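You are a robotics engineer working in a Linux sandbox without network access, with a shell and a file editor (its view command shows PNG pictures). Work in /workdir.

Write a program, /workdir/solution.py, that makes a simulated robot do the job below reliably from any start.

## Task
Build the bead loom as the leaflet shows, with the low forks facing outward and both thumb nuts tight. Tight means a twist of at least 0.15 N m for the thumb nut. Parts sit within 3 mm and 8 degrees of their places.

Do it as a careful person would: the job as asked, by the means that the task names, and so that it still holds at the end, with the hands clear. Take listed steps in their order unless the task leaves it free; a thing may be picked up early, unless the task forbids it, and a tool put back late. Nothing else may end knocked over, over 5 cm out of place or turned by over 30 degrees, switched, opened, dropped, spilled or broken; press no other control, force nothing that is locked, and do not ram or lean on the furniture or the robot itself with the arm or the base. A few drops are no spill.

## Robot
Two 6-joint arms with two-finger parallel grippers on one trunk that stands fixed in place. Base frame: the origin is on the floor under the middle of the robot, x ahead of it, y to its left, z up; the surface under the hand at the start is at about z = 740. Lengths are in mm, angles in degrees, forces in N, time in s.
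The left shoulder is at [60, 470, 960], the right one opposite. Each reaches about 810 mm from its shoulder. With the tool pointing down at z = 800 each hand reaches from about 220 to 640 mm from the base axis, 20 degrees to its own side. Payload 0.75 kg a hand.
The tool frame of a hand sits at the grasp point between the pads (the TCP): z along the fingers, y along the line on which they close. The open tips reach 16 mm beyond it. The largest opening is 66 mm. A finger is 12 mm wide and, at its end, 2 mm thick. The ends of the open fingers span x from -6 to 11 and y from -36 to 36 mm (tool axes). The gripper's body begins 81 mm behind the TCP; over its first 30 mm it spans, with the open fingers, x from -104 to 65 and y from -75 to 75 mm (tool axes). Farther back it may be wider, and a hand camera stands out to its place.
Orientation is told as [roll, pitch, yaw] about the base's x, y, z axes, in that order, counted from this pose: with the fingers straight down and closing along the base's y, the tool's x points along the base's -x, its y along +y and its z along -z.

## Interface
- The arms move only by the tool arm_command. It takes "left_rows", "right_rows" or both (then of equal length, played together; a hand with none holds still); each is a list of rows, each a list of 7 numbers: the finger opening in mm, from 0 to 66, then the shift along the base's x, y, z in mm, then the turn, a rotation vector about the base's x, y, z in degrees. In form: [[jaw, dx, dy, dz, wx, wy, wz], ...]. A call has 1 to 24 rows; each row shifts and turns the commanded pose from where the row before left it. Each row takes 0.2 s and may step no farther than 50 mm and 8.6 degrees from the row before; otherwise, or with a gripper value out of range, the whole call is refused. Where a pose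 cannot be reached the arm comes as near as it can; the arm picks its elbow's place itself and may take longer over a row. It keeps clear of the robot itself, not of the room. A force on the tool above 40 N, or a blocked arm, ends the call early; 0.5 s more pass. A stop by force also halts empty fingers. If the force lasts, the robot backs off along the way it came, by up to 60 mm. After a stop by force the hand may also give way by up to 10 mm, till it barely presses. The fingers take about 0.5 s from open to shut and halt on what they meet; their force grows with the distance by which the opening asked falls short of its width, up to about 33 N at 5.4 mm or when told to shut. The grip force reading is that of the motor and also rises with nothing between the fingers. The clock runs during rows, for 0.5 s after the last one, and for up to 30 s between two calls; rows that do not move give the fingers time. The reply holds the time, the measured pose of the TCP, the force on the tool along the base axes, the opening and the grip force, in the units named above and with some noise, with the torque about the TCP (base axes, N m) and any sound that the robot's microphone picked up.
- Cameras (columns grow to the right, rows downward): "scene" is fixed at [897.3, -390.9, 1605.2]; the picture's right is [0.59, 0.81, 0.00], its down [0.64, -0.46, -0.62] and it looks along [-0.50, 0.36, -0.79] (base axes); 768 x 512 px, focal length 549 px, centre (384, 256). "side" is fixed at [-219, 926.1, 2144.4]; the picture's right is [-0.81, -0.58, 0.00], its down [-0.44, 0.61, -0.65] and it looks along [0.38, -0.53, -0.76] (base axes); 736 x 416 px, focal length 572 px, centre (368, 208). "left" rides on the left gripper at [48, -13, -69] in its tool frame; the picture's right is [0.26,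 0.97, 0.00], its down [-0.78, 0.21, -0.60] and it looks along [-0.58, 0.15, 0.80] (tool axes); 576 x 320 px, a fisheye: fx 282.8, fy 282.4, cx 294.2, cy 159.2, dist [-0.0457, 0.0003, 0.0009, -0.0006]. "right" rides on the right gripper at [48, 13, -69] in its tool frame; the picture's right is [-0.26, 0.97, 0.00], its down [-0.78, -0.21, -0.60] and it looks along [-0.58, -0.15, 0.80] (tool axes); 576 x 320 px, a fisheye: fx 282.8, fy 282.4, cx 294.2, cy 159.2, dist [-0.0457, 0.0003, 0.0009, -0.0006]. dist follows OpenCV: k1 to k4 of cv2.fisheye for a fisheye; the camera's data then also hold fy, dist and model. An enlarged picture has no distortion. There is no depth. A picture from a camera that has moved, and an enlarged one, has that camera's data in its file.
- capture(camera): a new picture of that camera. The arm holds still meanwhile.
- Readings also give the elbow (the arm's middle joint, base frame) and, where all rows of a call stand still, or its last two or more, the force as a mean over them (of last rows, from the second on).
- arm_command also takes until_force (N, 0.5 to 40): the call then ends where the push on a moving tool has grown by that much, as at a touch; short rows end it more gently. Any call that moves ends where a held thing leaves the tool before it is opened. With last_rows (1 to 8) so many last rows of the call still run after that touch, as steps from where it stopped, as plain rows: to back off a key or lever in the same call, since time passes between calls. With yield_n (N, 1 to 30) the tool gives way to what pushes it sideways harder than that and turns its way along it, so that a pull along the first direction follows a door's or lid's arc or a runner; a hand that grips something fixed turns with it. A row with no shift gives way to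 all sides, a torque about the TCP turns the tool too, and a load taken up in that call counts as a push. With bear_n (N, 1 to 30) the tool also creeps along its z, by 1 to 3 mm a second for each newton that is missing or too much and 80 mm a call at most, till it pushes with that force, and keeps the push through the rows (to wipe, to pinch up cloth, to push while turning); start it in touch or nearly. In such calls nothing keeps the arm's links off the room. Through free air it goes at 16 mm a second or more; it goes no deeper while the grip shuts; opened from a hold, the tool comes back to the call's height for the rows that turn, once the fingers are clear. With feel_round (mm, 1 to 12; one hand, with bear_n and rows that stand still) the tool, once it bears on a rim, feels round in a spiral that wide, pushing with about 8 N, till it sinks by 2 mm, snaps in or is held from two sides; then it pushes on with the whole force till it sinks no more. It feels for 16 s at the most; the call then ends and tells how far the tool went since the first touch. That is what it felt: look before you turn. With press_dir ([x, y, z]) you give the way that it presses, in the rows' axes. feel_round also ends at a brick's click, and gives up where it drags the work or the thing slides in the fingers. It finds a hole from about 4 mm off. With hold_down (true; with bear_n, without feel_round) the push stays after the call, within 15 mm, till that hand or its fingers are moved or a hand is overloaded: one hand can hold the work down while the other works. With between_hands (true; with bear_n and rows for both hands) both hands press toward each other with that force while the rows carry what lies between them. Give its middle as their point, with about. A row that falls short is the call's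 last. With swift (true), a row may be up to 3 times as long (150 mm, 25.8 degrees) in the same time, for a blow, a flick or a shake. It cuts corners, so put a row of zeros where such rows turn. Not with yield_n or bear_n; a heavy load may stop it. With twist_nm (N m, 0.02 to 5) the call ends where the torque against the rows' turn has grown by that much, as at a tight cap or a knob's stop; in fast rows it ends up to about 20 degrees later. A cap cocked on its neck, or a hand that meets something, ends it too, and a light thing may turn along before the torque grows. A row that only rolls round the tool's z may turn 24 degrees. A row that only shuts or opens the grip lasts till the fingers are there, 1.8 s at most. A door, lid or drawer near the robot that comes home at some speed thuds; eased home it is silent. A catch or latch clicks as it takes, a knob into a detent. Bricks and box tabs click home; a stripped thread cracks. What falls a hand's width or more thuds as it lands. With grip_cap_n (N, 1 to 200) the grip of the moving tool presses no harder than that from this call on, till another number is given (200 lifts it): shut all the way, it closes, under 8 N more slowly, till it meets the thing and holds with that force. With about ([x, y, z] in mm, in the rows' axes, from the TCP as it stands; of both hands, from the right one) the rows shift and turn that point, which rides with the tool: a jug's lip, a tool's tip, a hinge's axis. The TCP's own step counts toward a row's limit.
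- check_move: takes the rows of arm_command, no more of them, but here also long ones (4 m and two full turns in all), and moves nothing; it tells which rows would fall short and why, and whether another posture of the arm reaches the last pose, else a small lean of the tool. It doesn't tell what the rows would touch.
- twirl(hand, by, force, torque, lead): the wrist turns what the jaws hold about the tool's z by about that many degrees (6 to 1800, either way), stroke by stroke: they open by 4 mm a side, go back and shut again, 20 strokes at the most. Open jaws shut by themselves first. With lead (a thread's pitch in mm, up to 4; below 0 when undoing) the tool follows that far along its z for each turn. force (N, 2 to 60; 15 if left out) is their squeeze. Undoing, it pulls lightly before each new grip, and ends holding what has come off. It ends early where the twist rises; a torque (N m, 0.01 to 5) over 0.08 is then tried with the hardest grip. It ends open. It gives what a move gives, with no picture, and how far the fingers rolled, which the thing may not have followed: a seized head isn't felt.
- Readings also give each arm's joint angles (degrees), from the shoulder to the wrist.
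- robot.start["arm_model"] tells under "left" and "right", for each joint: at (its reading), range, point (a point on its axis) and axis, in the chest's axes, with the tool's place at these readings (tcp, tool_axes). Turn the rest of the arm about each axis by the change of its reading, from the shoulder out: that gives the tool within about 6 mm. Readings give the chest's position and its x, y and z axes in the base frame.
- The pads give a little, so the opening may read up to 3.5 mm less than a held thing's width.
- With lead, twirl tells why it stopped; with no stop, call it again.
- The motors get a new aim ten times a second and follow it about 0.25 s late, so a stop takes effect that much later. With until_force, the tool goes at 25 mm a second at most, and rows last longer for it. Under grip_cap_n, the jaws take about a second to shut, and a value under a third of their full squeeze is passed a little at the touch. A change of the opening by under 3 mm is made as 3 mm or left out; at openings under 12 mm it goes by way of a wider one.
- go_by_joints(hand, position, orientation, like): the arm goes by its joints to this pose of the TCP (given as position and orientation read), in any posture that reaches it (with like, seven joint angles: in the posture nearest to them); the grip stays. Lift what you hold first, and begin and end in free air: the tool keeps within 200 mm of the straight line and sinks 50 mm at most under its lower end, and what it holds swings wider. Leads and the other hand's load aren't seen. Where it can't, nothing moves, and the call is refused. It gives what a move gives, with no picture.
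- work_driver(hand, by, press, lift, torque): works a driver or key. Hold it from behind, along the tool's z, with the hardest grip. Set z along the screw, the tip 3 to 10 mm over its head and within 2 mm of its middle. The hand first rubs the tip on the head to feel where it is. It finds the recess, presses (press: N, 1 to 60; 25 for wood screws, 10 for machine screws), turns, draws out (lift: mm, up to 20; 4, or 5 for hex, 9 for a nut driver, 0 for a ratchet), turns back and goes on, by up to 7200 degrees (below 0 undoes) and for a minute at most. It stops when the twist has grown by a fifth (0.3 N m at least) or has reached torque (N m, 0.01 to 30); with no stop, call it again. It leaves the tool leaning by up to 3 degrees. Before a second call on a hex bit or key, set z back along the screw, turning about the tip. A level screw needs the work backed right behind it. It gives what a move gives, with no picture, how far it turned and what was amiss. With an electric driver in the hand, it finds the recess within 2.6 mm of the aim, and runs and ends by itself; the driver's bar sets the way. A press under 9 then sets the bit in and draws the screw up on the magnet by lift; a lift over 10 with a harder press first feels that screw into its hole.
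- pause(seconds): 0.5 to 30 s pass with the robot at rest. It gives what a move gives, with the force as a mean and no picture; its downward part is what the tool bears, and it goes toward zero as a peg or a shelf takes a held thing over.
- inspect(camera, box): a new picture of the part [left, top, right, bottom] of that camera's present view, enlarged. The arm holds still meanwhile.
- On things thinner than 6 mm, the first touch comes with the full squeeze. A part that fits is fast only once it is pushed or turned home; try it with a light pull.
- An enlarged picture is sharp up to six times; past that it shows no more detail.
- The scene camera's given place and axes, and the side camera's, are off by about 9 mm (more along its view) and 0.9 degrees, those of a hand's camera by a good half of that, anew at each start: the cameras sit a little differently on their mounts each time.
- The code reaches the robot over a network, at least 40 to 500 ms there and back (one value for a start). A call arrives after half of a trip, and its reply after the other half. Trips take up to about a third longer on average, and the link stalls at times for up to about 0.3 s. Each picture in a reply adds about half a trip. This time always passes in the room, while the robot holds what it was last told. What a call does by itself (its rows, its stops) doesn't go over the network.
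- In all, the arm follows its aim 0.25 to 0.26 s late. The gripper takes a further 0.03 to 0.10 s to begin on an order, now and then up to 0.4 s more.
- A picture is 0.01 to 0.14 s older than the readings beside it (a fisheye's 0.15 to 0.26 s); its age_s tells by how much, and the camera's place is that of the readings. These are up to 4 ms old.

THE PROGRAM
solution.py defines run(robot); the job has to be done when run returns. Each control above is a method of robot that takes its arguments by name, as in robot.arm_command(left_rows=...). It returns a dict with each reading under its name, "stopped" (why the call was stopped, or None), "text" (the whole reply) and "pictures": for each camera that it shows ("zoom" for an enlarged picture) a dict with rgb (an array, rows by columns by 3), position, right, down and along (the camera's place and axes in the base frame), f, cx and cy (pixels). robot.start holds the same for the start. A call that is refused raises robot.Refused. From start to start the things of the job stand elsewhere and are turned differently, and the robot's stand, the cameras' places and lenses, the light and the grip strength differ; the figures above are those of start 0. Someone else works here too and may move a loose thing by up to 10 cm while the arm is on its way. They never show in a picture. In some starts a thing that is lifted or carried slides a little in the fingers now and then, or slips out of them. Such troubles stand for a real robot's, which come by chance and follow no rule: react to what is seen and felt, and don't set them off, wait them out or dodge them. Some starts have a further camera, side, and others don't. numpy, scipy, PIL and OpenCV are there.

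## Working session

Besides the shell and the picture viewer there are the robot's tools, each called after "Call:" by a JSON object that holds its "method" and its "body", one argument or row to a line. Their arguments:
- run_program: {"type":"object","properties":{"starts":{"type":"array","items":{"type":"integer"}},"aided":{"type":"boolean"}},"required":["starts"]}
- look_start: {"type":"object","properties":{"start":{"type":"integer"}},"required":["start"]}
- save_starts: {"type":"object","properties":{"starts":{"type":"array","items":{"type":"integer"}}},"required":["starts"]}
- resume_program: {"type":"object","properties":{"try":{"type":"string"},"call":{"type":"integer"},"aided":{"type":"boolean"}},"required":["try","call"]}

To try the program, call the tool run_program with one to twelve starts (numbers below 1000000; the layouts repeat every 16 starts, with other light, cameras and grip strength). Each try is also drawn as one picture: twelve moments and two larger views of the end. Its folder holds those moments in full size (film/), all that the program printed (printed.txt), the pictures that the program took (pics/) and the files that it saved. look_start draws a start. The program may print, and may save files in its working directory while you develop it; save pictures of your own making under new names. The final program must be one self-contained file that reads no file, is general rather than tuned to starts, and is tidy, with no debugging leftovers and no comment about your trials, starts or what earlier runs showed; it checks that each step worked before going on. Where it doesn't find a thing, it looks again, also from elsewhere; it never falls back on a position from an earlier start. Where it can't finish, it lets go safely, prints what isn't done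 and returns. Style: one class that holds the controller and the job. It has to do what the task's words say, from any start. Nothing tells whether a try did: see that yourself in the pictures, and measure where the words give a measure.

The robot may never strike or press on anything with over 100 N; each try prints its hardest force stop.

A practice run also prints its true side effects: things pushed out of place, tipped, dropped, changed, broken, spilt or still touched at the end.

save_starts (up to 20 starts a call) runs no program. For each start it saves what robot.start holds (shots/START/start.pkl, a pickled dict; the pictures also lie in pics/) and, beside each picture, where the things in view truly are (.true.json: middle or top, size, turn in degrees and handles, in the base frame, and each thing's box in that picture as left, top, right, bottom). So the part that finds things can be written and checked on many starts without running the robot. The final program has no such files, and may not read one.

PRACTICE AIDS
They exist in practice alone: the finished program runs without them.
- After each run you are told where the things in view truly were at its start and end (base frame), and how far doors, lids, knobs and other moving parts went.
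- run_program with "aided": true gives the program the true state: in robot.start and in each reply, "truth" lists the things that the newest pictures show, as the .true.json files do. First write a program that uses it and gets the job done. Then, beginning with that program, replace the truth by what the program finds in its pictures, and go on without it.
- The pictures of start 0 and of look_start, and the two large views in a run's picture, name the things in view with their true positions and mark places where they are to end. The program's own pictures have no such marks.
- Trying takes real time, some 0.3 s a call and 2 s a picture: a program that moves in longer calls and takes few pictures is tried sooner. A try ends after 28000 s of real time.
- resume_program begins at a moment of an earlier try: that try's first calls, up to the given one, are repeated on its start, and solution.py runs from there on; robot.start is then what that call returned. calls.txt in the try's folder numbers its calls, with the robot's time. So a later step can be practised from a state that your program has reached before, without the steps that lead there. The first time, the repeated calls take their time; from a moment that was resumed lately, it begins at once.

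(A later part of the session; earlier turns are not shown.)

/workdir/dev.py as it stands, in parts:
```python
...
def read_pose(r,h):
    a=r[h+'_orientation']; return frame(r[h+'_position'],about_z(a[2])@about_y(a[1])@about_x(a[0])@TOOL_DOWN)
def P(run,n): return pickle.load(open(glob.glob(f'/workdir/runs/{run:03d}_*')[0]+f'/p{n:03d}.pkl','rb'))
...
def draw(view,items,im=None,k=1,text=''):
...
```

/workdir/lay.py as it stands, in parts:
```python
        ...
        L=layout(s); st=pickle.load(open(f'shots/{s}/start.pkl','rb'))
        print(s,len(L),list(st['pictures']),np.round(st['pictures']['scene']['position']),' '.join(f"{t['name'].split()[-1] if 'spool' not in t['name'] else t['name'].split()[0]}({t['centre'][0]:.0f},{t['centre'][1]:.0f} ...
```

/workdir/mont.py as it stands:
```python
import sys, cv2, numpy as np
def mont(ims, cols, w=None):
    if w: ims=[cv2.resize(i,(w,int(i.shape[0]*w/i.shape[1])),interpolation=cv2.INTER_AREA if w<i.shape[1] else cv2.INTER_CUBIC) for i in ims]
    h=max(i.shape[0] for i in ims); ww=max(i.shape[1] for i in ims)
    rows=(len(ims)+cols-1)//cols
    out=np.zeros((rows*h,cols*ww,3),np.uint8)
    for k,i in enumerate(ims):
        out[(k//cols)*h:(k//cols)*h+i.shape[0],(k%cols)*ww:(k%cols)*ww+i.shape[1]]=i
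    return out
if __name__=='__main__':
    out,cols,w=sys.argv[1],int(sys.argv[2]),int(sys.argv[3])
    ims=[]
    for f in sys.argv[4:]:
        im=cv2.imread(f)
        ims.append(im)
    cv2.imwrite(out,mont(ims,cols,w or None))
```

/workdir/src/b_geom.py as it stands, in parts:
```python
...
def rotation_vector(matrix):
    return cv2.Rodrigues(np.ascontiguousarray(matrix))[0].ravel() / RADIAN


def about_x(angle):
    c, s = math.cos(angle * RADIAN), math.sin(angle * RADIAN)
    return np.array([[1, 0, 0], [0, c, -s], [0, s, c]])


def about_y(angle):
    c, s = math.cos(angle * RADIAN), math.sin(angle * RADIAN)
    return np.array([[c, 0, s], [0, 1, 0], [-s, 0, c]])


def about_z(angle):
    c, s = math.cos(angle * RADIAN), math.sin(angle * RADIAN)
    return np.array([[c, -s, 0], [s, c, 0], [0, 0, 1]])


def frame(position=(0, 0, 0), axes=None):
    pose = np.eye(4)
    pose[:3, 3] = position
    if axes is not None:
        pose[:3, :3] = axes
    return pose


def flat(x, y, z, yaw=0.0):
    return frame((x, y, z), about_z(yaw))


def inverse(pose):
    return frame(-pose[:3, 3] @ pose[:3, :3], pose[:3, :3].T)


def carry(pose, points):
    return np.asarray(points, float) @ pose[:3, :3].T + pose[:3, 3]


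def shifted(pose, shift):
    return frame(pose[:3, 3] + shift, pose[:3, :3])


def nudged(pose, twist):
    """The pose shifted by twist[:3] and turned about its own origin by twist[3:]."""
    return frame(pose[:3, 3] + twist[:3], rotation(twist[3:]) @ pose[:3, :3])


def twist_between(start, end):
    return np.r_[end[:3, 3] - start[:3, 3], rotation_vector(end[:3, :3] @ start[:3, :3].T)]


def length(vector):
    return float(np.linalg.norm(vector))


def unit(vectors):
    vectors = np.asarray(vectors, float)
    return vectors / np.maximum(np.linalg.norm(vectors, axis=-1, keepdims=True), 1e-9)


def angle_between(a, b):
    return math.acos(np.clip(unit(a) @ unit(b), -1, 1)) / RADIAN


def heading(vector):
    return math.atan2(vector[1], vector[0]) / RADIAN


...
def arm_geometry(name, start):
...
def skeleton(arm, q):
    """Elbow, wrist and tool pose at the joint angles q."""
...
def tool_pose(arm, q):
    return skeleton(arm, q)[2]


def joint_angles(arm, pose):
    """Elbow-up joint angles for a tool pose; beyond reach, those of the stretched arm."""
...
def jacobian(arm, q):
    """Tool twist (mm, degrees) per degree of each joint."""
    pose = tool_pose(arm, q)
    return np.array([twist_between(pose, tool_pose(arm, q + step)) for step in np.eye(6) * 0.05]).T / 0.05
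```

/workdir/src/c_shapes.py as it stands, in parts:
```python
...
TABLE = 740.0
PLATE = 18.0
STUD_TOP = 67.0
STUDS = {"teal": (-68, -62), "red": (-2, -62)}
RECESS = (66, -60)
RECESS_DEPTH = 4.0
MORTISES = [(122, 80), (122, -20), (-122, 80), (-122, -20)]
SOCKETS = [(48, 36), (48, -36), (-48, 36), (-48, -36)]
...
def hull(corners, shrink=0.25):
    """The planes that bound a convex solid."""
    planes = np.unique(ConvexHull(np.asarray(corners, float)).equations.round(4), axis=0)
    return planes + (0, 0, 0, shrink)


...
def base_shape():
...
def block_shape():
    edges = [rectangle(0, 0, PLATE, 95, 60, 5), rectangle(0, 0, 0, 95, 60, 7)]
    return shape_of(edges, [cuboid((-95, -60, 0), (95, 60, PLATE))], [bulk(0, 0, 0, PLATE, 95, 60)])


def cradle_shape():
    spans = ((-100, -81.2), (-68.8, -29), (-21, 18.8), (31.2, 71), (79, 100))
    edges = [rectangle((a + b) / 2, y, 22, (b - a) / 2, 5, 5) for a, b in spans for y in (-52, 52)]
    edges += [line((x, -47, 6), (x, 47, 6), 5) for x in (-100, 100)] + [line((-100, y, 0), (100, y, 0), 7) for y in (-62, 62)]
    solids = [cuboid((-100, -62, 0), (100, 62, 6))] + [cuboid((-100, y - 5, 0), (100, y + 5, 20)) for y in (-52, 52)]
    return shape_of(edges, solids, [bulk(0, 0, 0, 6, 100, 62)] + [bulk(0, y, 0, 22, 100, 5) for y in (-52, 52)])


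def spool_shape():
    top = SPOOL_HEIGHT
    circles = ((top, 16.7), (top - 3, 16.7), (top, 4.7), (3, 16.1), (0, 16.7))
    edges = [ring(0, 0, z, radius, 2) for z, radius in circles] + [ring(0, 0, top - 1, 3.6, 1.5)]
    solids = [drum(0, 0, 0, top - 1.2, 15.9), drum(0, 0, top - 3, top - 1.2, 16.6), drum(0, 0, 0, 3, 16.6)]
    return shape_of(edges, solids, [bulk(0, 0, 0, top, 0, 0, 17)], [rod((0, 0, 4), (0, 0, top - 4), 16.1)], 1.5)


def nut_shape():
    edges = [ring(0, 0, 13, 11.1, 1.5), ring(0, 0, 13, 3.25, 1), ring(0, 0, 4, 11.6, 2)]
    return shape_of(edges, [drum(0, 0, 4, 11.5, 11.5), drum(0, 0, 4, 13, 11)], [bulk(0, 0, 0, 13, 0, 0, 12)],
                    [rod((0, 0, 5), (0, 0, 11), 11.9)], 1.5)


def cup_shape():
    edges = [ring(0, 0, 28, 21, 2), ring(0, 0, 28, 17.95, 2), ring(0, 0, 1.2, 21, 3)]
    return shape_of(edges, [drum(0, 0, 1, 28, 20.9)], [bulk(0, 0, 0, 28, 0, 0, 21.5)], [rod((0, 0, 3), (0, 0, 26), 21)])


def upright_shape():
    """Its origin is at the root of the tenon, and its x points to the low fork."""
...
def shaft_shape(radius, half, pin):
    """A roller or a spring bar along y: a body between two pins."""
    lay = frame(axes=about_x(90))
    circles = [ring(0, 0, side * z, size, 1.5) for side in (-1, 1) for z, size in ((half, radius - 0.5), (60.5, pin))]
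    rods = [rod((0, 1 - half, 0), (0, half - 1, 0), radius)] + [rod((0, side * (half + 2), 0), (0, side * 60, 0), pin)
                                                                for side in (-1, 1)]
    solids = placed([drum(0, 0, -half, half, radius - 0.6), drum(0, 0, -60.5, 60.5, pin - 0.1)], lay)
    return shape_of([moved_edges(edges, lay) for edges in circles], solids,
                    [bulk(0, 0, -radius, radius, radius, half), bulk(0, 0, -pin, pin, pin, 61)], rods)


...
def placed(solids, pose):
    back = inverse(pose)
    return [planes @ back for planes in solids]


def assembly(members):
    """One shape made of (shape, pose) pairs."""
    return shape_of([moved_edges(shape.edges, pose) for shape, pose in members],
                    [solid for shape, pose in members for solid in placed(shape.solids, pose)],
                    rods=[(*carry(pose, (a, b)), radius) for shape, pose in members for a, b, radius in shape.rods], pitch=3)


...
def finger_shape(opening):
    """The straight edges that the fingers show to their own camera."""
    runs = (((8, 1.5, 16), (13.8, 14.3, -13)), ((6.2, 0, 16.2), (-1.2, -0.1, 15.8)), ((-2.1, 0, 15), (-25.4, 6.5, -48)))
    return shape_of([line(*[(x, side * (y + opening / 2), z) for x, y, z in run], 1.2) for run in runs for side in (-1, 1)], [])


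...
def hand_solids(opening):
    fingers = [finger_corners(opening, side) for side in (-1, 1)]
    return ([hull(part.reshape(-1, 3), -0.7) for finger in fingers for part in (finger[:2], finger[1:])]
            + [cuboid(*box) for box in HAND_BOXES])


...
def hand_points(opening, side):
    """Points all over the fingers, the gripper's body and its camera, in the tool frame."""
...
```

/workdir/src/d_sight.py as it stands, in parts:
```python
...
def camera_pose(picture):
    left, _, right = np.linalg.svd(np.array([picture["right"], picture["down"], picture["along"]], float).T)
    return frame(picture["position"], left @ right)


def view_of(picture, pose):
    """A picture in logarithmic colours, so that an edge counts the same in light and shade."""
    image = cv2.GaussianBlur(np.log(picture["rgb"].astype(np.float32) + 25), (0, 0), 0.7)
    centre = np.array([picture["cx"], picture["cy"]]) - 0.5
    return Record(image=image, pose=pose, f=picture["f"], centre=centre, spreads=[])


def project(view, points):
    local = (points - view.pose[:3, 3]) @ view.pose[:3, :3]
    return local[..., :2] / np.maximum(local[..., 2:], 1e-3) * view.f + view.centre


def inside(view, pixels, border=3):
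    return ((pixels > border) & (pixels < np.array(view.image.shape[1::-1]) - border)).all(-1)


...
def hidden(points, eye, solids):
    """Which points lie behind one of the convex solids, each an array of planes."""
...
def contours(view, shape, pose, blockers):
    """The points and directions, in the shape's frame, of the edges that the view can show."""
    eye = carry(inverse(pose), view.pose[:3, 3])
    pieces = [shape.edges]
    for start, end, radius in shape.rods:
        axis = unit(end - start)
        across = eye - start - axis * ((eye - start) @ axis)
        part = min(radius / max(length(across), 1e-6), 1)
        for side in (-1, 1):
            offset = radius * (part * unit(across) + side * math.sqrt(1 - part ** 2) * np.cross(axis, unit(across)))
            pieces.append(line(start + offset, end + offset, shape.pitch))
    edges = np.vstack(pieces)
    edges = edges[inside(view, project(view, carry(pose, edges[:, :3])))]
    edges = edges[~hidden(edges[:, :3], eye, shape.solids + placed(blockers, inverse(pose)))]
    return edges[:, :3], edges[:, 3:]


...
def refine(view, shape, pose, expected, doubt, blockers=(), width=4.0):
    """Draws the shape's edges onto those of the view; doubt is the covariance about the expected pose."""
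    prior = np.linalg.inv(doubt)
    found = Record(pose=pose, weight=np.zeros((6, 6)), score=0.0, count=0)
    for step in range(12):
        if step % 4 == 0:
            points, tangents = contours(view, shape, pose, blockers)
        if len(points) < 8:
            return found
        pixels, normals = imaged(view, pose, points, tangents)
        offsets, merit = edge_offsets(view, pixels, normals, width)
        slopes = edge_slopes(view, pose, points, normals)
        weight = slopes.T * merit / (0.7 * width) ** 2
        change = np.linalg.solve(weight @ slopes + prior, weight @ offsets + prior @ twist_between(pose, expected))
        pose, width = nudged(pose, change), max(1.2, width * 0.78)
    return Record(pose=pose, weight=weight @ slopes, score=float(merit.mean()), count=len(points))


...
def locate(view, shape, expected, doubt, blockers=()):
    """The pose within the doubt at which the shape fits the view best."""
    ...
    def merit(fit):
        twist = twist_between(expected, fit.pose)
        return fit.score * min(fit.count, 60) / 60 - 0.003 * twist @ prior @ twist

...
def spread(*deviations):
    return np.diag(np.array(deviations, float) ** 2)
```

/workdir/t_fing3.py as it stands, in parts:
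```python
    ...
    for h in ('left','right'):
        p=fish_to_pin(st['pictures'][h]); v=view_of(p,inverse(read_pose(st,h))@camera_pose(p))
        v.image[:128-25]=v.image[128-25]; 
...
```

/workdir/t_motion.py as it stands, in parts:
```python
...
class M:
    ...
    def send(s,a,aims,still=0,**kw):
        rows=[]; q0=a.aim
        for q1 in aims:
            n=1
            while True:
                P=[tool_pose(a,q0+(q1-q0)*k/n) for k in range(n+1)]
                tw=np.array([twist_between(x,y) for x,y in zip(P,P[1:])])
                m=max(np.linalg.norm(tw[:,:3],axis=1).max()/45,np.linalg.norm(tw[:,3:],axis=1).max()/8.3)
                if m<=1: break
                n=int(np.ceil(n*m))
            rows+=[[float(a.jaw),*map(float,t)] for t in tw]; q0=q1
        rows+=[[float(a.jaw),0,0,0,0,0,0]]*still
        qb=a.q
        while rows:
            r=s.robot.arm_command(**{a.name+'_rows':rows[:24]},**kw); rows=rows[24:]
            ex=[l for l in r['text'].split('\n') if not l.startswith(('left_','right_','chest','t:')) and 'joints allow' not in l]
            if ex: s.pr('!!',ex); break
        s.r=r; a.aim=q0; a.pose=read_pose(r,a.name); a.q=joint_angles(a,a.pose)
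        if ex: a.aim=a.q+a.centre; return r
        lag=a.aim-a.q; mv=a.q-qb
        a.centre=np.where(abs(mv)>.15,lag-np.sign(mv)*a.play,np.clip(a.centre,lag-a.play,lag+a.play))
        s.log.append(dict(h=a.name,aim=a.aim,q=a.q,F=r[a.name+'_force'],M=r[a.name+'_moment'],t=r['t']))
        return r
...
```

View /workdir/v/a.png

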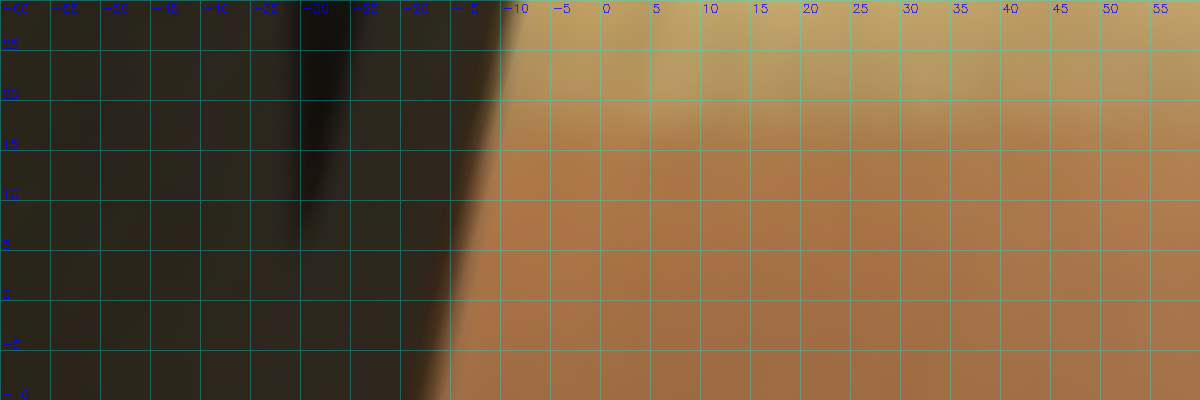

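```bash
cd /workdir; sed -i 's/^RECESS_DEPTH = 4.0/RECESS_DEPTH = 7.0/' src/c_shapes.py
python3 - <<'E'
s=open('/workdir/src/d_sight.py').read()
s=s.replace('''    edges = edges[inside(view, project(view, carry(pose, edges[:, :3])))]
    edges = edges[~hidden(edges[:, :3], eye, shape.solids + placed(blockers, inverse(pose)))]
    return edges[:, :3], edges[:, 3:]''','''    edges = edges[inside(view, project(view, carry(pose, edges[:, :3])))]
    edges = edges[~hidden(edges[:, :3], eye, shape.solids + placed(blockers, inverse(pose)))]
    edges = edges[np.unique(project(view, carry(pose, edges[:, :3])) // 3 @ (1, 1000), return_index=True)[1]]
    return edges[:, :3], edges[:, 3:]''')
s=s.replace('''    return Record(pose=pose, weight=weight @ slopes, score=float(merit.mean()), count=len(points))''','''    trust = min(1.0, 80 / len(points))
    return Record(pose=pose, weight=weight @ slopes * trust, score=float(merit.mean()), count=len(points))''')
open('/workdir/src/d_sight.py','w').write(s)
E
cat > src/e_plan.py <<'E'


# --------------------------------------------------------------------------- grips and room

def grip_pose(point, spin, lean, roll=0.0):
    """The tool at a point of a part: spun about the part's z, leaning about the line on which the fingers close."""
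    return frame(point, about_z(spin) @ about_x(roll) @ about_y(lean) @ TOOL_DOWN)


def grip(pose, width, cost, lean):
    """A way to hold a part; the further the hand leans, the more it costs."""
    return Record(pose=pose, width=width, cost=cost + (lean / 30) ** 2)


def round_grips(height, width, leans):
    """Grips across a round part, with the fingertips at about this height."""
    return [grip(shifted(grip_pose((0, 0, height), 0, lean), about_y(lean) @ UP * (16 - abs(lean) / 5) + UP * abs(lean) / 9),
                 width, 0, lean) for lean in leans]


def upright_grips():
    grips = []
    for lean in range(-45, 46, 9):
        back = about_y(lean) @ UP
        for spin in (0, 180):
            grips.append(grip(shifted(grip_pose((0, 0, 20), spin, lean), about_z(spin) @ back * 12), 12, 0.3 * (spin > 0), lean))
            grips.append(grip(shifted(grip_pose((4, 0, 26), spin + 90, lean), about_z(spin + 90) @ back * 9), 56, 1.5, lean))
    return grips


def shaft_grips(width):
    return [grip(shifted(grip_pose((0, 0, 0), 90, lean), about_z(90) @ about_y(lean) @ UP * 8), width, 0, lean)
            for lean in range(-30, 31, 10)]


def spins():
    return [(flat(0, 0, 0, angle), 0.0) for angle in range(0, 360, 15)]


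def rolls():
    return [(frame(axes=about_y(angle) @ about_z(end)), 0.0) for angle in range(0, 360, 9) for end in (0, 180)]


def kind(shape, grips=(), turns=((np.eye(4), 0.0),), sure=0.5):
    """A sort of thing: its shape, its grips, the turns that leave it the same, and the least score of a true sighting."""
    return Record(shape=shape, grips=grips, turns=turns, sure=sure)


def kinds():
    leans = range(-48, 49, 8)
    return {
        "base": kind(base_shape()),
        "block": kind(block_shape()),
        "cradle": kind(cradle_shape(), sure=0.4),
        "spool": kind(spool_shape(), round_grips(12, 33, leans), spins(), 0.4),
        "nut": kind(nut_shape(), round_grips(3, 24, leans), spins(), 0.4),
        "cup": kind(cup_shape(), round_grips(12, 42, leans), spins(), 0.4),
        "upright": kind(upright_shape(), upright_grips(), sure=0.45),
        "roller": kind(shaft_shape(10.8, 42.5, 5), shaft_grips(22), rolls(), 0.35),
        "bar": kind(shaft_shape(6, 42, 2.5), shaft_grips(12), rolls(), 0.3),
    }


def distances(points, bulks):
    """For each point the distance to the nearest bulk, below zero inside one."""
    beyond = abs(points[:, None] - bulks[:, :3]) - bulks[:, 3:6]
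    sideways = np.linalg.norm(np.maximum(beyond[..., :2], 0), axis=-1) + np.minimum(beyond[..., :2].max(-1), 0) - bulks[:, 6]
    outside = np.hypot(np.maximum(sideways, 0), np.maximum(beyond[..., 2], 0))
    return (outside + np.minimum(np.maximum(sideways, beyond[..., 2]), 0)).min(1)


def reach_strain(arm, wrists):
    """What it costs to hold the wrist at these places: nothing well within reach, infinite beyond it."""
    offset = np.asarray(wrists) - arm.shoulder
    span = np.linalg.norm(offset, axis=-1)
    drop = np.maximum(-offset[..., 2] - 10, 0) * 0.35
    spare = arm.upper + arm.fore - span - drop
    return np.where((spare > 11) & (span > 230), np.maximum(60 - spare, 0) ** 2 / 1200, np.inf)


def strain(arm, pose):
    """What it costs to hold the tool at a pose: reach, joint limits and a straight wrist count."""
    cost = float(reach_strain(arm, pose[:3, 3] - pose[:3, 2] * arm.hand))
    if cost < np.inf:
        q = joint_angles(arm, pose)
        spare = np.minimum(q - arm.limits[0], arm.limits[1] - q)
        if spare[1:3].min() < 2.5 or spare[3:].min() < 10 or q[4] < 14 or abs(q[3]) > 110:
            return np.inf
        cost += (max(35 - q[4], 0) / 20) ** 2 + (q[5] / 300) ** 2 + (q[3] / 100) ** 2
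    return cost


def within_reach(arm, pose):
    wrist = pose[:3, 3] - pose[:3, 2] * arm.hand - arm.shoulder
    return shifted(pose, unit(wrist) * min(arm.upper + arm.fore - 11 - length(wrist), 0))
E
cat > src/f_class.py <<'E'


# --------------------------------------------------------------------------- the robot at its job

WIDE_LENS = [60, 0, 516, 320]
JOINT_PLAY = np.array([0.3, 0.7, 0.4, 0.05, 0.05, 0.25])
JOINT_STIFFNESS = np.array([0.7, 1.6, 2.9, 0.2, 0.6, 0.26])
SLACK = spread(0.5, 0.5, 0.5, 0.12, 0.12, 0.12)
MODEL_ERROR = spread(0.12, 0.12, 0.12, 0.1, 0.1, 0.1)
ROW_SHIFT, ROW_TURN, ROWS = 42.0, 8.0, 24


class Setback(Exception):
    """A step did not work out."""


def read_pose(reading, name):
    roll, pitch, yaw = reading[name + "_orientation"]
    return frame(reading[name + "_position"], about_z(yaw) @ about_y(pitch) @ about_x(roll) @ TOOL_DOWN)


class LoomBuilder:
    """Keeps one Gaussian belief about arms, cameras and parts, moves the arms by it, and builds the loom."""

    def __init__(self, robot):
        self.robot = robot
        self.mean, self.doubt = np.zeros(0), np.zeros((0, 0))
        self.kinds = kinds()
        self.things = []
        self.arms = [self.new_arm(name) for name in ("left", "right")]
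        self.cameras = [Record(name=name, picture=picture, slot=self.unknown(spread(8, 8, 10, 0.8, 0.8, 0.8)))
                        for name, picture in robot.start["pictures"].items() if name in ("scene", "side")]
        self.base = self.new_thing("base", "base")
        self.block = self.new_thing("block", "parts block")
        self.cradle = self.new_thing("cradle", "bar cradle")
        self.spools = {colour: self.new_thing("spool", colour + " spool") for colour in STUDS}
        self.nuts = [self.new_thing("nut", "thumb nut") for _ in STUDS]
        self.cup = self.new_thing("cup", "bead cup")
        self.uprights = [self.new_thing("upright", "upright") for _ in SOCKETS]
        self.rollers = [self.new_thing("roller", "warp roller") for _ in range(2)]
        self.bars = [self.new_thing("bar", "spring bar") for _ in range(2)]
        self.front, self.back = 300.0, 750.0

    # ----------------------------------------------------------------------- belief

    def unknown(self, doubt):
        """Adds six unknowns to the belief and gives their indices."""
        slot = np.arange(6) + len(self.mean)
        self.mean, self.doubt = np.r_[self.mean, np.zeros(6)], np.pad(self.doubt, (0, 6))
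        self.loosen(slot, doubt)
        return slot

    def loosen(self, slot, doubt, memory=1.0):
        """Adds doubt to six unknowns, of whose past value only the given share is kept."""
        self.mean[slot] *= memory
        self.doubt[slot] *= memory
        self.doubt[:, slot] *= memory
        self.doubt[np.ix_(slot, slot)] += doubt

    def new_arm(self, name):
        start = self.robot.start
        arm = arm_geometry(name, start)
        arm.zeros = self.unknown(spread(0.7, 0.8, 1.0, 2.0, 2.0, 2.5))
        arm.mount = self.unknown(spread(5, 5, 5, 0.3, 0.3, 0.3))
        arm.eye = self.unknown(spread(5, 5, 7, 0.6, 0.6, 0.6))
        arm.slack = self.unknown(SLACK)
        arm.read = read_pose(start, name)
        arm.q = joint_angles(arm, arm.read)
        arm.aim, arm.centre, arm.looked = arm.q.copy(), np.zeros(6), arm.q.copy()
        arm.jaw = arm.opening = start[name + "_width"]
        arm.lens, arm.held = None, None
        return arm

    def new_thing(self, sort, name):
        thing = Record(name=name, sort=sort, kind=self.kinds[sort], slot=self.unknown(np.eye(6)), rest=None, parent=None,
                       holder=None, done=False)
        self.things.append(thing)
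        return thing

    def put(self, thing, rest, doubt, parent=None, holder=None):
        """Believes anew that the thing rests at this pose: on the table, on a parent or in a hand."""
        if thing.holder:
            thing.holder.held = None
        if holder:
            holder.held = thing
        thing.rest, thing.parent, thing.holder = rest, parent, holder
        self.loosen(thing.slot, doubt, 0.0)

    def tool(self, arm, q=None, mean=None):
        """Where the tool truly is when the joints read q."""
        mean = self.mean if mean is None else mean
        pose = tool_pose(arm, (arm.q if q is None else q) + mean[arm.zeros])
        return nudged(self.mounting(arm, mean) @ pose, mean[arm.slack])

    @staticmethod
    def mounting(arm, mean):
        return nudged(frame(arm.shoulder), mean[arm.mount]) @ frame(-arm.shoulder)

    def readings_for(self, arm, pose):
        """What the joints read when the tool truly is at the pose."""
        bare = inverse(self.mounting(arm, self.mean)) @ nudged(pose, -self.mean[arm.slack])
        return joint_angles(arm, bare) - self.mean[arm.zeros]

    def pose(self, thing, mean=None):
        mean = self.mean if mean is None else mean
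        own = nudged(thing.rest, mean[thing.slot])
        if thing.holder:
            return self.tool(thing.holder, None, mean) @ own
        return self.pose(thing.parent, mean) @ own if thing.parent else own

    def in_hand(self, thing):
        return nudged(thing.rest, self.mean[thing.slot])

    def family(self, thing):
        return [thing] + [other for other in self.things if other.parent is thing]

    def known(self):
        return [thing for thing in self.things if thing.rest is not None]

    # ----------------------------------------------------------------------- looking

    def look(self, arm):
        """A view from a hand's camera."""
        picture = self.robot.inspect(camera=arm.name, box=WIDE_LENS)["pictures"]["zoom"]
        if arm.lens is None:
            arm.lens = inverse(arm.read) @ camera_pose(picture)
        memory = math.exp(-length(arm.q - arm.looked) / 40)
        self.loosen(arm.slack, SLACK * (1 - memory ** 2), memory)
        arm.looked = arm.q
        view = view_of(picture, None)
        view.place = lambda mean: self.tool(arm, None, mean) @ nudged(arm.lens, mean[arm.eye])
        view.arm = arm
        return view

    def look_from(self, camera, box):
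        """An enlarged view from a fixed camera."""
        picture = self.robot.inspect(camera=camera.name, box=[int(edge) for edge in box])["pictures"]["zoom"]
        view, given = view_of(picture, None), camera_pose(picture)
        view.place = lambda mean: nudged(given, mean[camera.slot])
        view.arm = None
        return view

    def blockers(self, view, spared):
        """The solids that may hide something from the view: the arms and all things but the spared ones."""
        solids = []
        for arm in self.arms:
            solids += placed(hand_solids(round(arm.opening)), self.tool(arm))
            if arm is not view.arm:
                elbow, wrist, _ = skeleton(arm, arm.q)
                corners = np.array(list(itertools.product((-32, 32), repeat=3)))
                solids += [hull(np.vstack([corners + a, corners + b])) for a, b in ((arm.shoulder, elbow), (elbow, wrist))]
        for thing in self.known():
            if not any(thing is other for other in spared):
                solids += placed(thing.kind.shape.solids, self.pose(thing))
        return solids

    def sight(self, view, shape, where, blockers):
        """Fits a shape whose pose is where(mean) to the view, without changing the belief."""
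        view.pose = view.place(self.mean)
        expected = where(self.mean)
        slopes = np.zeros((6, len(self.mean)))
        for index in range(0, len(self.mean), 6):
            for offset, step in enumerate([None] + list(np.eye(6))):
                mean = self.mean.copy()
                mean[index:index + 6] += 0.01 * (np.arange(1, 7) ** 0.5 if step is None else step)
                twist = twist_between(expected, view.pose @ inverse(view.place(mean)) @ where(mean)) / 0.01
                if step is not None:
                    slopes[:, index + offset - 1] = twist
                elif abs(twist).max() < 1e-4:
                    break
        doubt = slopes @ self.doubt @ slopes.T + MODEL_ERROR
        fit = locate(view, shape, expected, doubt, blockers)
        fit.doubt, fit.slopes, fit.twist = doubt, slopes, twist_between(expected, fit.pose)
        fit.surprise = math.sqrt(fit.twist @ np.linalg.solve(doubt, fit.twist))
        return fit

    def learn(self, fit):
        gain = self.doubt @ fit.slopes.T @ np.linalg.inv(fit.doubt)
        settled = np.linalg.inv(np.linalg.inv(fit.doubt) + fit.weight)
        self.mean = self.mean + gain @ fit.twist
        self.doubt = self.doubt - gain @ (fit.doubt - settled) @ gain.T

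    def observe(self, view, thing, whole=False):
        """Measures a thing, or with whole also what it carries, in a view; tells whether it was seen where it is believed."""
        members = self.family(thing) if whole else [thing]
        shape = assembly([(member.kind.shape, inverse(self.pose(thing)) @ self.pose(member)) for member in members])
        shape.pitch = thing.kind.shape.pitch
        blockers = self.blockers(view, members)
        fit = self.sight(view, shape, lambda mean: self.pose(thing, mean), blockers)
        if fit.count < 20 or fit.score < thing.kind.sure:
            return False
        self.learn(fit)
        return True

    def see_fingers(self, arm):
        """Learns from the fingers' edges how the camera sits on the hand."""
        fit = self.sight(self.look(arm), finger_shape(arm.opening), lambda mean: self.tool(arm, None, mean), [])
        if fit.score > 0.7:
            self.learn(fit)
        return fit.score > 0.7

    # ----------------------------------------------------------------------- moving

    def note(self, reading):
        for arm in self.arms:
            arm.read = read_pose(reading, arm.name)
            arm.q, arm.opening = joint_angles(arm, arm.read), reading[arm.name + "_width"]
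            arm.force = np.array(reading[arm.name + "_force"])

    def play(self, arm, aims, rest=0, **options):
        """Moves the arm's aim through these joint angles; tells whether it ran to the end."""
        rows = []
        for start, end in zip([arm.aim] + list(aims), aims):
            count, excess = 1, 2.0
            while excess > 1:
                poses = [tool_pose(arm, q) for q in np.linspace(start, end, count + 1)]
                steps = np.array([twist_between(a, b) for a, b in zip(poses, poses[1:])])
                excess = max(np.linalg.norm(steps[:, :3], axis=1).max() / ROW_SHIFT,
                             np.linalg.norm(steps[:, 3:], axis=1).max() / ROW_TURN)
                count = math.ceil(count * excess)
            rows += steps.tolist()
        rows = [[float(arm.jaw)] + row for row in rows + [[0.0] * 6] * rest]
        before = arm.q
        for first in range(0, len(rows), ROWS):
            reading = self.robot.arm_command(**{arm.name + "_rows": rows[first:first + ROWS]}, **options)
            self.note(reading)
            if reading["stopped"] or "out of reach" in reading["text"]:
                arm.aim = arm.q + arm.centre
                return False
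        if len(aims):
            arm.aim = aims[-1]
        lag, moved = arm.aim - arm.q, arm.q - before
        arm.centre = np.where(abs(moved) > 0.15, lag - np.sign(moved) * JOINT_PLAY,
                              np.clip(arm.centre, lag - JOINT_PLAY, lag + JOINT_PLAY))
        return True

    def aim_for(self, arm, q, start):
        """The aim under which the joints, coming from start, stop at q in spite of friction and sag."""
        way = q - start
        share = np.clip(abs(way) / 0.08, 0, 1) ** 2
        return q + share * (arm.centre + np.sign(way) * JOINT_PLAY) + (1 - share) * (arm.aim - arm.q)

    def steer(self, arm, pose, rest=0):
        """A short move through free air."""
        if not self.play(arm, [self.aim_for(arm, self.readings_for(arm, within_reach(arm, pose)), arm.q)], rest):
            raise Setback("the arm was stopped")

    def set_jaw(self, arm, opening):
        arm.jaw = float(np.clip(opening, 0, 66))
        self.play(arm, [], 2)

    def clearance(self, arm, pose, opening, obstacles, load=None):
        """The least distance from the hand, and its load, to the obstacles, the table and the leaflet at the back."""
        points = hand_points(round(opening), arm.side)
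        points = carry(pose, points if load is None else np.vstack([points, load]))
        points = points[points[:, 2] < TABLE + 330]
        if not len(points):
            return 100.0
        least = (self.back + 0.35 * (points[:, 2] - TABLE) - points[:, 0]).min()
        points = points[points[:, 2] < TABLE + 135]
        for place, bulks, size in obstacles if len(points) else ():
            near = points[np.linalg.norm(points - place[:3, 3], axis=1) < size + 30]
            if len(near):
                least = min(least, distances(carry(inverse(place), near), bulks).min())
        return min(least, points[:, 2].min(initial=np.inf) - TABLE + 4)

    def obstacles(self, spared=()):
        things = [thing for thing in self.known() if not thing.holder and not any(thing is other for other in spared)]
        return [(self.pose(thing), thing.kind.shape.bulks,
                 np.linalg.norm(abs(thing.kind.shape.bulks[:, :3]) + thing.kind.shape.bulks[:, 3:6], axis=1).max()
                 + thing.kind.shape.bulks[:, 6].max()) for thing in things]

    def travel(self, arm, pose, rest=0):
        """Goes up, across and down to a pose, as low as the things on the table allow."""
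        for other in self.arms:
            if other is not arm:
                self.park(other)
        self.fly(arm, pose)
        self.steer(arm, pose, rest)

    def fly(self, arm, pose):
        obstacles, start = self.obstacles(), self.tool(arm)
        load = carry(self.in_hand(arm.held), arm.held.kind.shape.edges[::6, :3]) if arm.held else None
        opening = arm.opening if arm.held else max(arm.jaw, arm.opening)
        for height in np.arange(min(start[2, 3], pose[2, 3]), TABLE + 330, 20):
            ends = [self.readings_for(arm, within_reach(arm, shifted(end, UP * max(height - end[2, 3], 0))))
                    for end in (start, pose)]
            count = int(abs(ends[1] - ends[0]) @ (0.5, 0.4, 0.3, 0.2, 0.2, 0.1)) + 3
            if all(self.clearance(arm, self.tool(arm, q), opening, obstacles, load) > 22 for q in np.linspace(*ends, count)):
                break
        last = self.readings_for(arm, within_reach(arm, shifted(pose, UP * min(max(height - pose[2, 3], 0), 15))))
        stops = [arm.q, ends[0], ends[1], last]
        aims = [self.aim_for(arm, q, before) for before, q in zip(stops, stops[1:]) if abs(q - before).max() > 0.3]
        if aims and not self.play(arm, aims):
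            raise Setback("the arm was stopped on its way")

    def park(self, arm):
        home = frame(arm.shoulder + (230, -20 * arm.side, 20), TOOL_DOWN)
        if length(self.tool(arm)[:3, 3] - home[:3, 3]) > 40:
            self.fly(arm, home)

    def sink(self, arm, goal, point, step, gain=0.6):
        """Lowers the tool by a step while the wrist, whose joints have the least play, keeps a point of it over its goal."""
        slopes = jacobian(arm, arm.q)
        tool = self.tool(arm)
        slopes[:3] += np.cross(slopes[3:].T * RADIAN, tool[:3, :3] @ point).T
        change = np.linalg.solve(slopes, [0, 0, -step, 0, 0, 0])
        change[3:5] += np.linalg.solve(slopes[:2, 3:5], gain * (carry(goal, point) - carry(tool, point))[:2])
        centre = arm.centre
        if not self.play(arm, [arm.aim + change]):
            raise Setback("the arm was stopped")
        arm.centre = centre + 0.6 * (arm.centre - centre)

    def miss(self, arm, goal, point):
        """How far a point of the tool lies beside and above its goal."""
        offset = carry(self.tool(arm), point) - carry(goal, point)
        return length(offset[:2]), offset[2]

    def settle(self, arm, goal, point, height, tolerance):
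        """Comes down to this height above the goal with the point right over it."""
        for _ in range(16):
            beside, above = self.miss(arm, goal, point)
            left = above - height
            if left < 0.7 and beside < tolerance:
                return True
            if left > 22 or beside > 5 or left < -2.5:
                self.steer(arm, shifted(goal, UP * (height + max(left / 2.5, 9))))
            else:
                self.sink(arm, goal, point, np.clip(left - 0.3, 0, max(1.5, 0.4 * left)))
        return False
E
cat > src/g_skills.py <<'E'

    # ----------------------------------------------------------------------- taking and placing

    def pose_cost(self, arm, pose, opening, obstacles):
        """What it costs to bring the hand down to a pose and take it away again."""
        cost = strain(arm, pose)
        if cost < np.inf:
            room = min(self.clearance(arm, shifted(pose, UP * lift), opening, obstacles) for lift in (0, 25, 50))
            cost += np.inf if room < 3 else max(12 - room, 0) ** 2 / 30
        return cost

    def best_turn(self, arm, thing, place, hold, obstacles, as_seat):
        """Of the poses that are all the same for a symmetric thing, the cheapest one for this grip, with its cost."""
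        options = []
        for turn, _ in thing.kind.turns:
            tool = place @ turn @ hold.pose
            if tool[2, 2] < -0.6:
                options.append((strain(arm, tool) + (angle_between(tool[:3, 2], -UP) / 42) ** 2, tool, place @ turn))
        best = np.inf, None
        for rough, tool, pose in sorted(options, key=lambda option: option[0]):
            if rough >= best[0]:
                break
            opening = min(hold.width + (12 if as_seat else 18), 66)
            cost = rough - strain(arm, tool) + self.pose_cost(arm, tool, opening, obstacles)
            if cost < best[0]:
                best = cost, pose
        return best

    def plan(self, thing, seat, arms=None, grips=None):
        """The cheapest arm and grip that serve both to take the thing and to set it at its seat, or None."""
        obstacles, best = self.obstacles([thing]), None
        for arm in arms or self.arms:
            for hold in sorted(grips or thing.kind.grips, key=lambda option: option.cost):
                if best and hold.cost >= best.cost:
                    break
                placing, end = self.best_turn(arm, thing, seat, hold, obstacles, True)
                if placing < np.inf:
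                    taking, start = self.best_turn(arm, thing, self.pose(thing), hold, obstacles, False)
                    cost = hold.cost + placing + 0.6 * taking
                    if cost < (best.cost if best else np.inf):
                        best = Record(arm=arm, grip=hold, cost=cost, start=inverse(self.pose(thing)) @ start,
                                      end=inverse(seat) @ end)
        return best

    def take(self, thing, plan):
        """Looks at the thing from close by, grips it as planned and lifts it clear."""
        arm, hold = plan.arm, plan.grip
        arm.jaw = 66.0
        self.travel(arm, shifted(self.pose(thing) @ plan.start @ hold.pose, UP * 70), 1)
        view = self.look(arm)
        if thing.parent:
            self.observe(view, thing.parent, whole=True)
        if not self.observe(view, thing):
            raise Setback(f"the {thing.name} is not where it was")
        place = self.pose(thing) @ plan.start
        goal = place @ hold.pose
        arm.jaw = min(hold.width + 18, 66.0)
        self.steer(arm, shifted(goal, UP * 48))
        self.settle(arm, goal, np.array([0, 0, 10.0]), 0, 1.2)
        self.set_jaw(arm, 0)
        if abs(arm.opening + 1.2 - hold.width) > 3.5:
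            self.set_jaw(arm, hold.width + 18)
            self.rise(arm, 60)
            raise Setback(f"the grip on the {thing.name} missed")
        rest = inverse(self.tool(arm)) @ place
        rest[1, 3] -= carry(rest, hold.pose[:3, 3])[1]
        self.put(thing, rest, spread(1, 0.6, 0.8, 2, 2, 2), holder=arm)
        self.rise(arm, 45)

    def rise(self, arm, height):
        start = self.tool(arm)
        for share in (0.2, 0.45, 1.0):
            self.steer(arm, shifted(start, UP * height * share))

    def let_go(self, arm, parent, height=50):
        thing = arm.held
        pose = self.pose(thing)
        self.set_jaw(arm, arm.opening + 13)
        self.put(thing, inverse(self.pose(parent)) @ pose if parent else pose, spread(1.5, 1.5, 2, 2, 2, 2), parent)
        self.rise(arm, height)

    def hover(self, arm, seat, point, depth):
        """Brings the held thing to just above its seat on the base, looking at both on the way."""
        thing = arm.held

        def goal():
            return self.pose(self.base) @ seat @ inverse(self.in_hand(thing))

        self.travel(arm, shifted(goal(), UP * (depth + 45)), 1)
        for height in (depth + 14, depth + 2):
            view = self.look(arm)
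            self.observe(view, self.base)
            if not self.observe(view, thing):
                raise Setback(f"the {thing.name} is not seen in the hand")
            self.steer(arm, shifted(goal(), UP * (height + 10)))
            self.settle(arm, goal(), carry(self.in_hand(thing), point), height, 0.4 if height < depth + 5 else 1.5)
        return goal()
E
cat > devrun.py <<'E'
from dev import *
import traceback,os
class Spy:
    """Wraps the robot: counts calls and pictures, keeps odd reply lines."""
    def __init__(s,robot,pr): s.robot=robot; s.start=robot.start; s.Refused=robot.Refused; s.pr=pr; s.calls=0; s.npic=0; s.last=robot.start; s.truth=robot.start.get('truth'); s.hist=[]
    def __getattr__(s,name):
        f=getattr(s.robot,name)
        def call(**kw):
            r=f(**kw); s.calls+=1
            if name in('inspect','capture'): s.npic+=1; s.pic=list(r['pictures'].values())[0]
            if 'left_position' in r: s.last=r
            if r.get('truth'): s.truth=r['truth']
            ex=[l for l in r['text'].split('\n') if l and not l.startswith(('left_','right_','chest','t:','truth')) and 'joints allow' not in l]
            if name not in('inspect','capture') and (ex or r.get('stopped')): s.pr('  !!',name,r.get('stopped'),ex)
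            return r
        return call
class Dev(LoomBuilder):
    verbose=1
    def __init__(s,robot):
        s.f=open('log.txt','w'); s.spy=Spy(robot,s.pr); s.nfit=0; s.moves=[]; os.makedirs('fits',exist_ok=True); s.label=''
        super().__init__(s.spy)
    def pr(s,*a): print(f'[{s.spy.calls}]',*a,file=s.f,flush=True)
    def observe(s,view,thing,*a,**k):
        s.label=thing.name+('(held)' if thing.holder else ''); r=super().observe(view,thing,*a,**k); s.label=''; return r
    def look(s,arm):
        v=super().look(arm); v.n=s.spy.npic; v.pic=s.spy.pic; return v
    def look_from(s,cam,box):
        v=super().look_from(cam,box); v.n=s.spy.npic; v.pic=s.spy.pic; return v
    def sight(s,view,shape,where,blockers):
        f=super().sight(view,shape,where,blockers); s.nfit+=1
        s.pr(f'  fit{s.nfit} pic{view.n} {s.label} score {f.score:.2f} n {f.count} sur {f.surprise:.1f}',f.twist.round(1))
        cv2.imwrite(f'fits/{s.nfit:03d}.jpg',draw(view,[(shape,f.pose,blockers)],text=f'{s.nfit} {s.label} {f.score:.2f}'),[cv2.IMWRITE_JPEG_QUALITY,92])
        pickle.dump(dict(n=view.n,pic={k:v for k,v in view.pic.items() if k!='rgb'},pose=view.pose,shape=shape,expected=where(s.mean),doubt=f.doubt,bl=blockers,fit=f.pose,score=f.score,label=s.label),open(f'fits/{s.nfit:03d}.pkl','wb'))
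        return f
    def play(s,arm,aims,rest=0,**k):
        r=super().play(arm,aims,rest,**k); L=s.spy.last
        s.moves.append(dict(call=s.spy.calls,h=arm.name,aim=arm.aim,q=arm.q,centre=arm.centre,T=s.tool(arm),F=L[arm.name+'_force'],M=L[arm.name+'_moment'],w=arm.opening)); return r
    def settle(s,arm,goal,point,height,tol):
        c=s.spy.calls; r=super().settle(arm,goal,point,height,tol); s.pr('  settle',r,height,np.round(s.miss(arm,goal,point),2),'rot',twist_between(goal,s.tool(arm))[3:].round(1),s.spy.calls-c,'calls'); return r
    def plan(s,thing,seat,*a,**k):
        t=time.time(); p=super().plan(thing,seat,*a,**k)
        s.pr('plan',thing.name,p and (p.arm.name,round(p.cost,2),p.grip.width,rotation_vector(p.grip.pose[:3,:3]@TOOL_DOWN.T).round(),joint_angles(p.arm,seat@p.end@p.grip.pose).round()),round(time.time()-t,1),'s'); return p
    def snap(s,P,rad,tag,cams=None):
        for cam in s.cameras:
            if cams and cam.name not in cams: continue
            p=cam.picture; v=Record(pose=nudged(camera_pose(p),s.mean[cam.slot]),f=p['f'],centre=np.array([p['cx'],p['cy']]))
            u=project(v,np.array(P,float)); h=p['f']*rad/length(P-v.pose[:3,3]); H,W=p['rgb'].shape[:2]
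            b=[max(0,u[0]-h*1.4),max(0,u[1]-h),min(W,u[0]+h*1.4),min(H,u[1]+h)]
            if b[2]-b[0]>20 and b[3]-b[1]>20:
                im=s.spy.inspect(camera=cam.name,box=[int(x) for x in b])['pictures']['zoom']['rgb'][...,::-1].copy(); cv2.putText(im,f'{s.spy.calls} {tag}',(4,20),0,.7,(255,255,0),2); cv2.imwrite(f'snap_{s.spy.npic:03d}_{tag}.jpg',im)
    def from_truth(s):
        tr=s.spy.start['truth']; T=lambda n:[t for t in tr if n in t['name']]; D=spread(3,3,.05,.02,.02,1.5)
        def at(t): return flat(*t['centre'][:2],TABLE,t['yaw'])
        s.put(s.base,at(T('base')[0]),spread(1,1,.05,.02,.02,.5))
        u=T('upright'); c=np.mean([t['centre'] for t in u],0); s.put(s.block,flat(*c[:2],TABLE,u[0]['yaw'])@flat(-4,0,0),D)
        u=T('roller')+T('spring'); c=np.mean([t['centre'] for t in u],0); s.put(s.cradle,flat(*c[:2],TABLE,u[0]['yaw']),D)
        for th,(x,y) in zip(s.uprights,SOCKETS): s.put(th,flat(x,y,PLATE),spread(.4,.3,.2,1,.7,1),s.block)
        for th,x,z in zip(s.rollers+s.bars,(-75,25,-25,75),(21,21,19,19)): s.put(th,flat(x,0,z),spread(.8,1.5,.5,.3,.1,.7),s.cradle)
        for c,th in s.spools.items(): s.put(th,at(T(c)[0]),D)
        for th,t in zip(s.nuts,T('nut')): s.put(th,at(t),D)
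        s.put(s.cup,at(T('cup')[0]),D)
        s.back=max(s.pose(t)[0,3] for t in s.things)+75
    def save(s):
        pickle.dump(dict(moves=s.moves,mean=s.mean),open('log.pkl','wb'))
        for a in s.arms: s.pr(a.name,'zeros',s.mean[a.zeros],'mount',s.mean[a.mount],'eye',s.mean[a.eye])
        for t in s.known(): s.pr(t.name,s.pose(t)[:3,3].round(1),rotation_vector(s.pose(t)[:3,:3]).round(1))
def guarded(d,f):
    try: f()
    except Exception: d.pr(traceback.format_exc())
    d.save()
E
cat > solution.py <<'E'
import sys; sys.path.insert(0,'/workdir')
from devrun import *
def run(robot):
    d=Dev(robot)
    def job():
        d.from_truth()
        for a in d.arms: d.park(a)
        for a in d.arms:
            for j in (66,36):
                d.set_jaw(a,j); d.see_fingers(a)
            a.jaw=66
        B=d.pose(d.base)
        for a in d.arms:
            for spin,lean,up in ((0,30,170),(80,10,130),(-80,20,130)):
                P=np.array([B[0,3]-20,B[1,3]-60*a.side,TABLE+PLATE]); R=about_z(heading(P-a.shoulder))@about_y(-lean)@about_z(spin)@TOOL_DOWN
                d.travel(a,frame(P-R[:,2]*up,R),1); d.observe(d.look(a),d.base)
        def install(th,seat,point,depth,tag,grips=None):
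            p=d.plan(th,d.pose(d.base)@seat,grips=grips); a=p.arm
            d.take(th,p); d.pr('width',a.opening); pt=np.array(point,float)
            goal=d.hover(a,seat@p.end,pt,depth); q=carry(d.in_hand(th),pt); P=carry(goal,q)+UP*depth
            d.snap(P,45,tag)
            for i in range(14):
                b,h=d.miss(a,goal,q); d.pr('   down',round(b,2),round(h,1),a.force,'lag',a.aim-a.q)
                if h<.7: break
                d.sink(a,goal,q,2.5 if h>depth-6 else min(8,h),.5 if h>depth else 0)
            d.snap(P,45,tag)
            return a
        for c,th in d.spools.items():
            a=install(th,flat(*STUDS[c],PLATE),(0,0,0),49,c); d.let_go(a,d.base,60); d.observe(d.look(a),th)
        a=install(d.cup,flat(*RECESS,PLATE-7),(0,0,0),7,'cup'); d.let_go(a,d.base,60); d.observe(d.look(a),d.cup)
        th=d.uprights[3]
        a=install(th,flat(-122,-20,PLATE,180),(0,0,-13),13,'up'); d.let_go(a,d.base,70); d.observe(d.look(a),th)
        th=d.nuts[0] if d.pose(d.nuts[0])[1,3]>0 else d.nuts[1]
        a=install(th,flat(*STUDS['teal'],STUD_TOP-4),(0,0,0),4,'nut',grips=round_grips(3,24,[0]))
        P=d.pose(th)[:3,3]
        for i in range(3):
            r=d.spy.twirl(hand=a.name,by=720,force=15,torque=.2,lead=1.5); d.note(r); d.pr(d.tool(a)[:3,3],a.opening); d.snap(P,45,'twirl')
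    guarded(d,job)
E
python3 -c "import solution" && cat > lg.sh <<'E'
cat $(ls -d /workdir/runs/* | tail -${1:-1} | head -1)/log.txt
E
```

```text
Traceback (most recent call last):
  File "<string>", line 1, in <module>
    import solution
  File "/workdir/solution.py", line 2, in <module>
    from devrun import *
  File "/workdir/devrun.py", line 1, in <module>
    from dev import *
  File "/workdir/dev.py", line 2, in <module>
    for _f in sorted(glob.glob('/workdir/src/*.py')): exec(compile(open(_f).read(),_f,'exec'))
                                                           ~~~~~~~^^^^^^^^^^^^^^^^^^^^^^^^^^^
  File "/workdir/src/g_skills.py", line 4
    def pose_cost(self, arm, pose, opening, obstacles):
IndentationError: unexpected indent
```

Call:
{"method": "run_program", "body": {
  "starts": [9],
  "aided": true
}}

```text
start 9: the program crashed; ended at 0 s after 0 calls; force stops 0; side effects: none; picture: runs/012_start9/film.png
truly, at the start (base frame, mm): loom base middle [401.0, -8.0, 773.0], turned -92.0 degrees; loom upright middle [493.0, 377.0, 790.0], turned -91.0 degrees; loom upright middle [421.0, 378.0, 790.0], turned -91.0 degrees; loom upright middle [491.0, 281.0, 790.0], turned -91.0 degrees; loom upright middle [419.0, 282.0, 790.0], turned -91.0 degrees; warp roller middle [489.0, -250.0, 761.0], turned -108.0 degrees; spring bar middle [473.0, -298.0, 759.0], turned -108.0 degrees; warp roller middle [458.0, -345.0, 761.0], turned -108.0 degrees; spring bar middle [442.0, -393.0, 759.0], turned -108.0 degrees; teal thread spool middle [301.0, 212.0, 758.0], turned 159.0 degrees; red thread spool middle [556.0, -170.0, 758.0], turned -88.0 degrees; bead cup middle [274.0, -282.0, 754.0], turned -170.0 degrees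; thumb nut middle [293.0, 323.0, 746.0], turned 46.0 degrees; thumb nut middle [266.0, -465.0, 746.0], turned -118.0 degrees; parts block middle [456.0, 333.0, 749.0], turned -91.0 degrees; bar cradle middle [465.0, -322.0, 751.0], turned -108.0 degrees
truly, at the end (base frame, mm): loom base middle [401.0, -8.0, 773.0], turned -92.0 degrees; loom upright middle [493.0, 377.0, 790.0], turned -91.0 degrees; loom upright middle [421.0, 378.0, 790.0], turned -91.0 degrees; loom upright middle [491.0, 281.0, 790.0], turned -91.0 degrees; loom upright middle [419.0, 282.0, 790.0], turned -91.0 degrees; warp roller middle [489.0, -250.0, 761.0], turned -108.0 degrees; spring bar middle [473.0, -298.0, 759.0], turned -108.0 degrees; warp roller middle [458.0, -345.0, 761.0], turned -108.0 degrees; spring bar middle [442.0, -393.0, 759.0], turned -108.0 degrees; teal thread spool middle [301.0, 212.0, 758.0], turned 159.0 degrees; red thread spool middle [556.0, -170.0, 758.0], turned -88.0 degrees; bead cup middle [274.0, -282.0, 754.0], turned -170.0 degrees; thumb nut middle [293.0, 323.0, 746.0], turned 46.0 degrees; thumb nut middle [266.0, -465.0, 746.0], turned -118.0 degrees; parts block middle [456.0, 333.0, 749.0], turned -91.0 degrees; bar cradle middle [465.0, -322.0, 751.0], turned -108.0 degrees
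Traceback (most recent call last):
  File "solution.py", line 2, in <module>
    from devrun import *
  File "/workdir/devrun.py", line 1, in <module>
    from dev import *
  File "/workdir/dev.py", line 2, in <module>
    for _f in sorted(glob.glob('/workdir/src/*.py')): exec(compile(open(_f).read(),_f,'exec'))
                                                           ~~~~~~~^^^^^^^^^^^^^^^^^^^^^^^^^^^
  File "/workdir/src/g_skills.py", line 4
    def pose_cost(self, arm, pose, opening, obstacles):
IndentationError: unexpected indent
```

```bash
cd /workdir; sh lg.sh
```

```text
sh: lg.sh: No such file or directory
```

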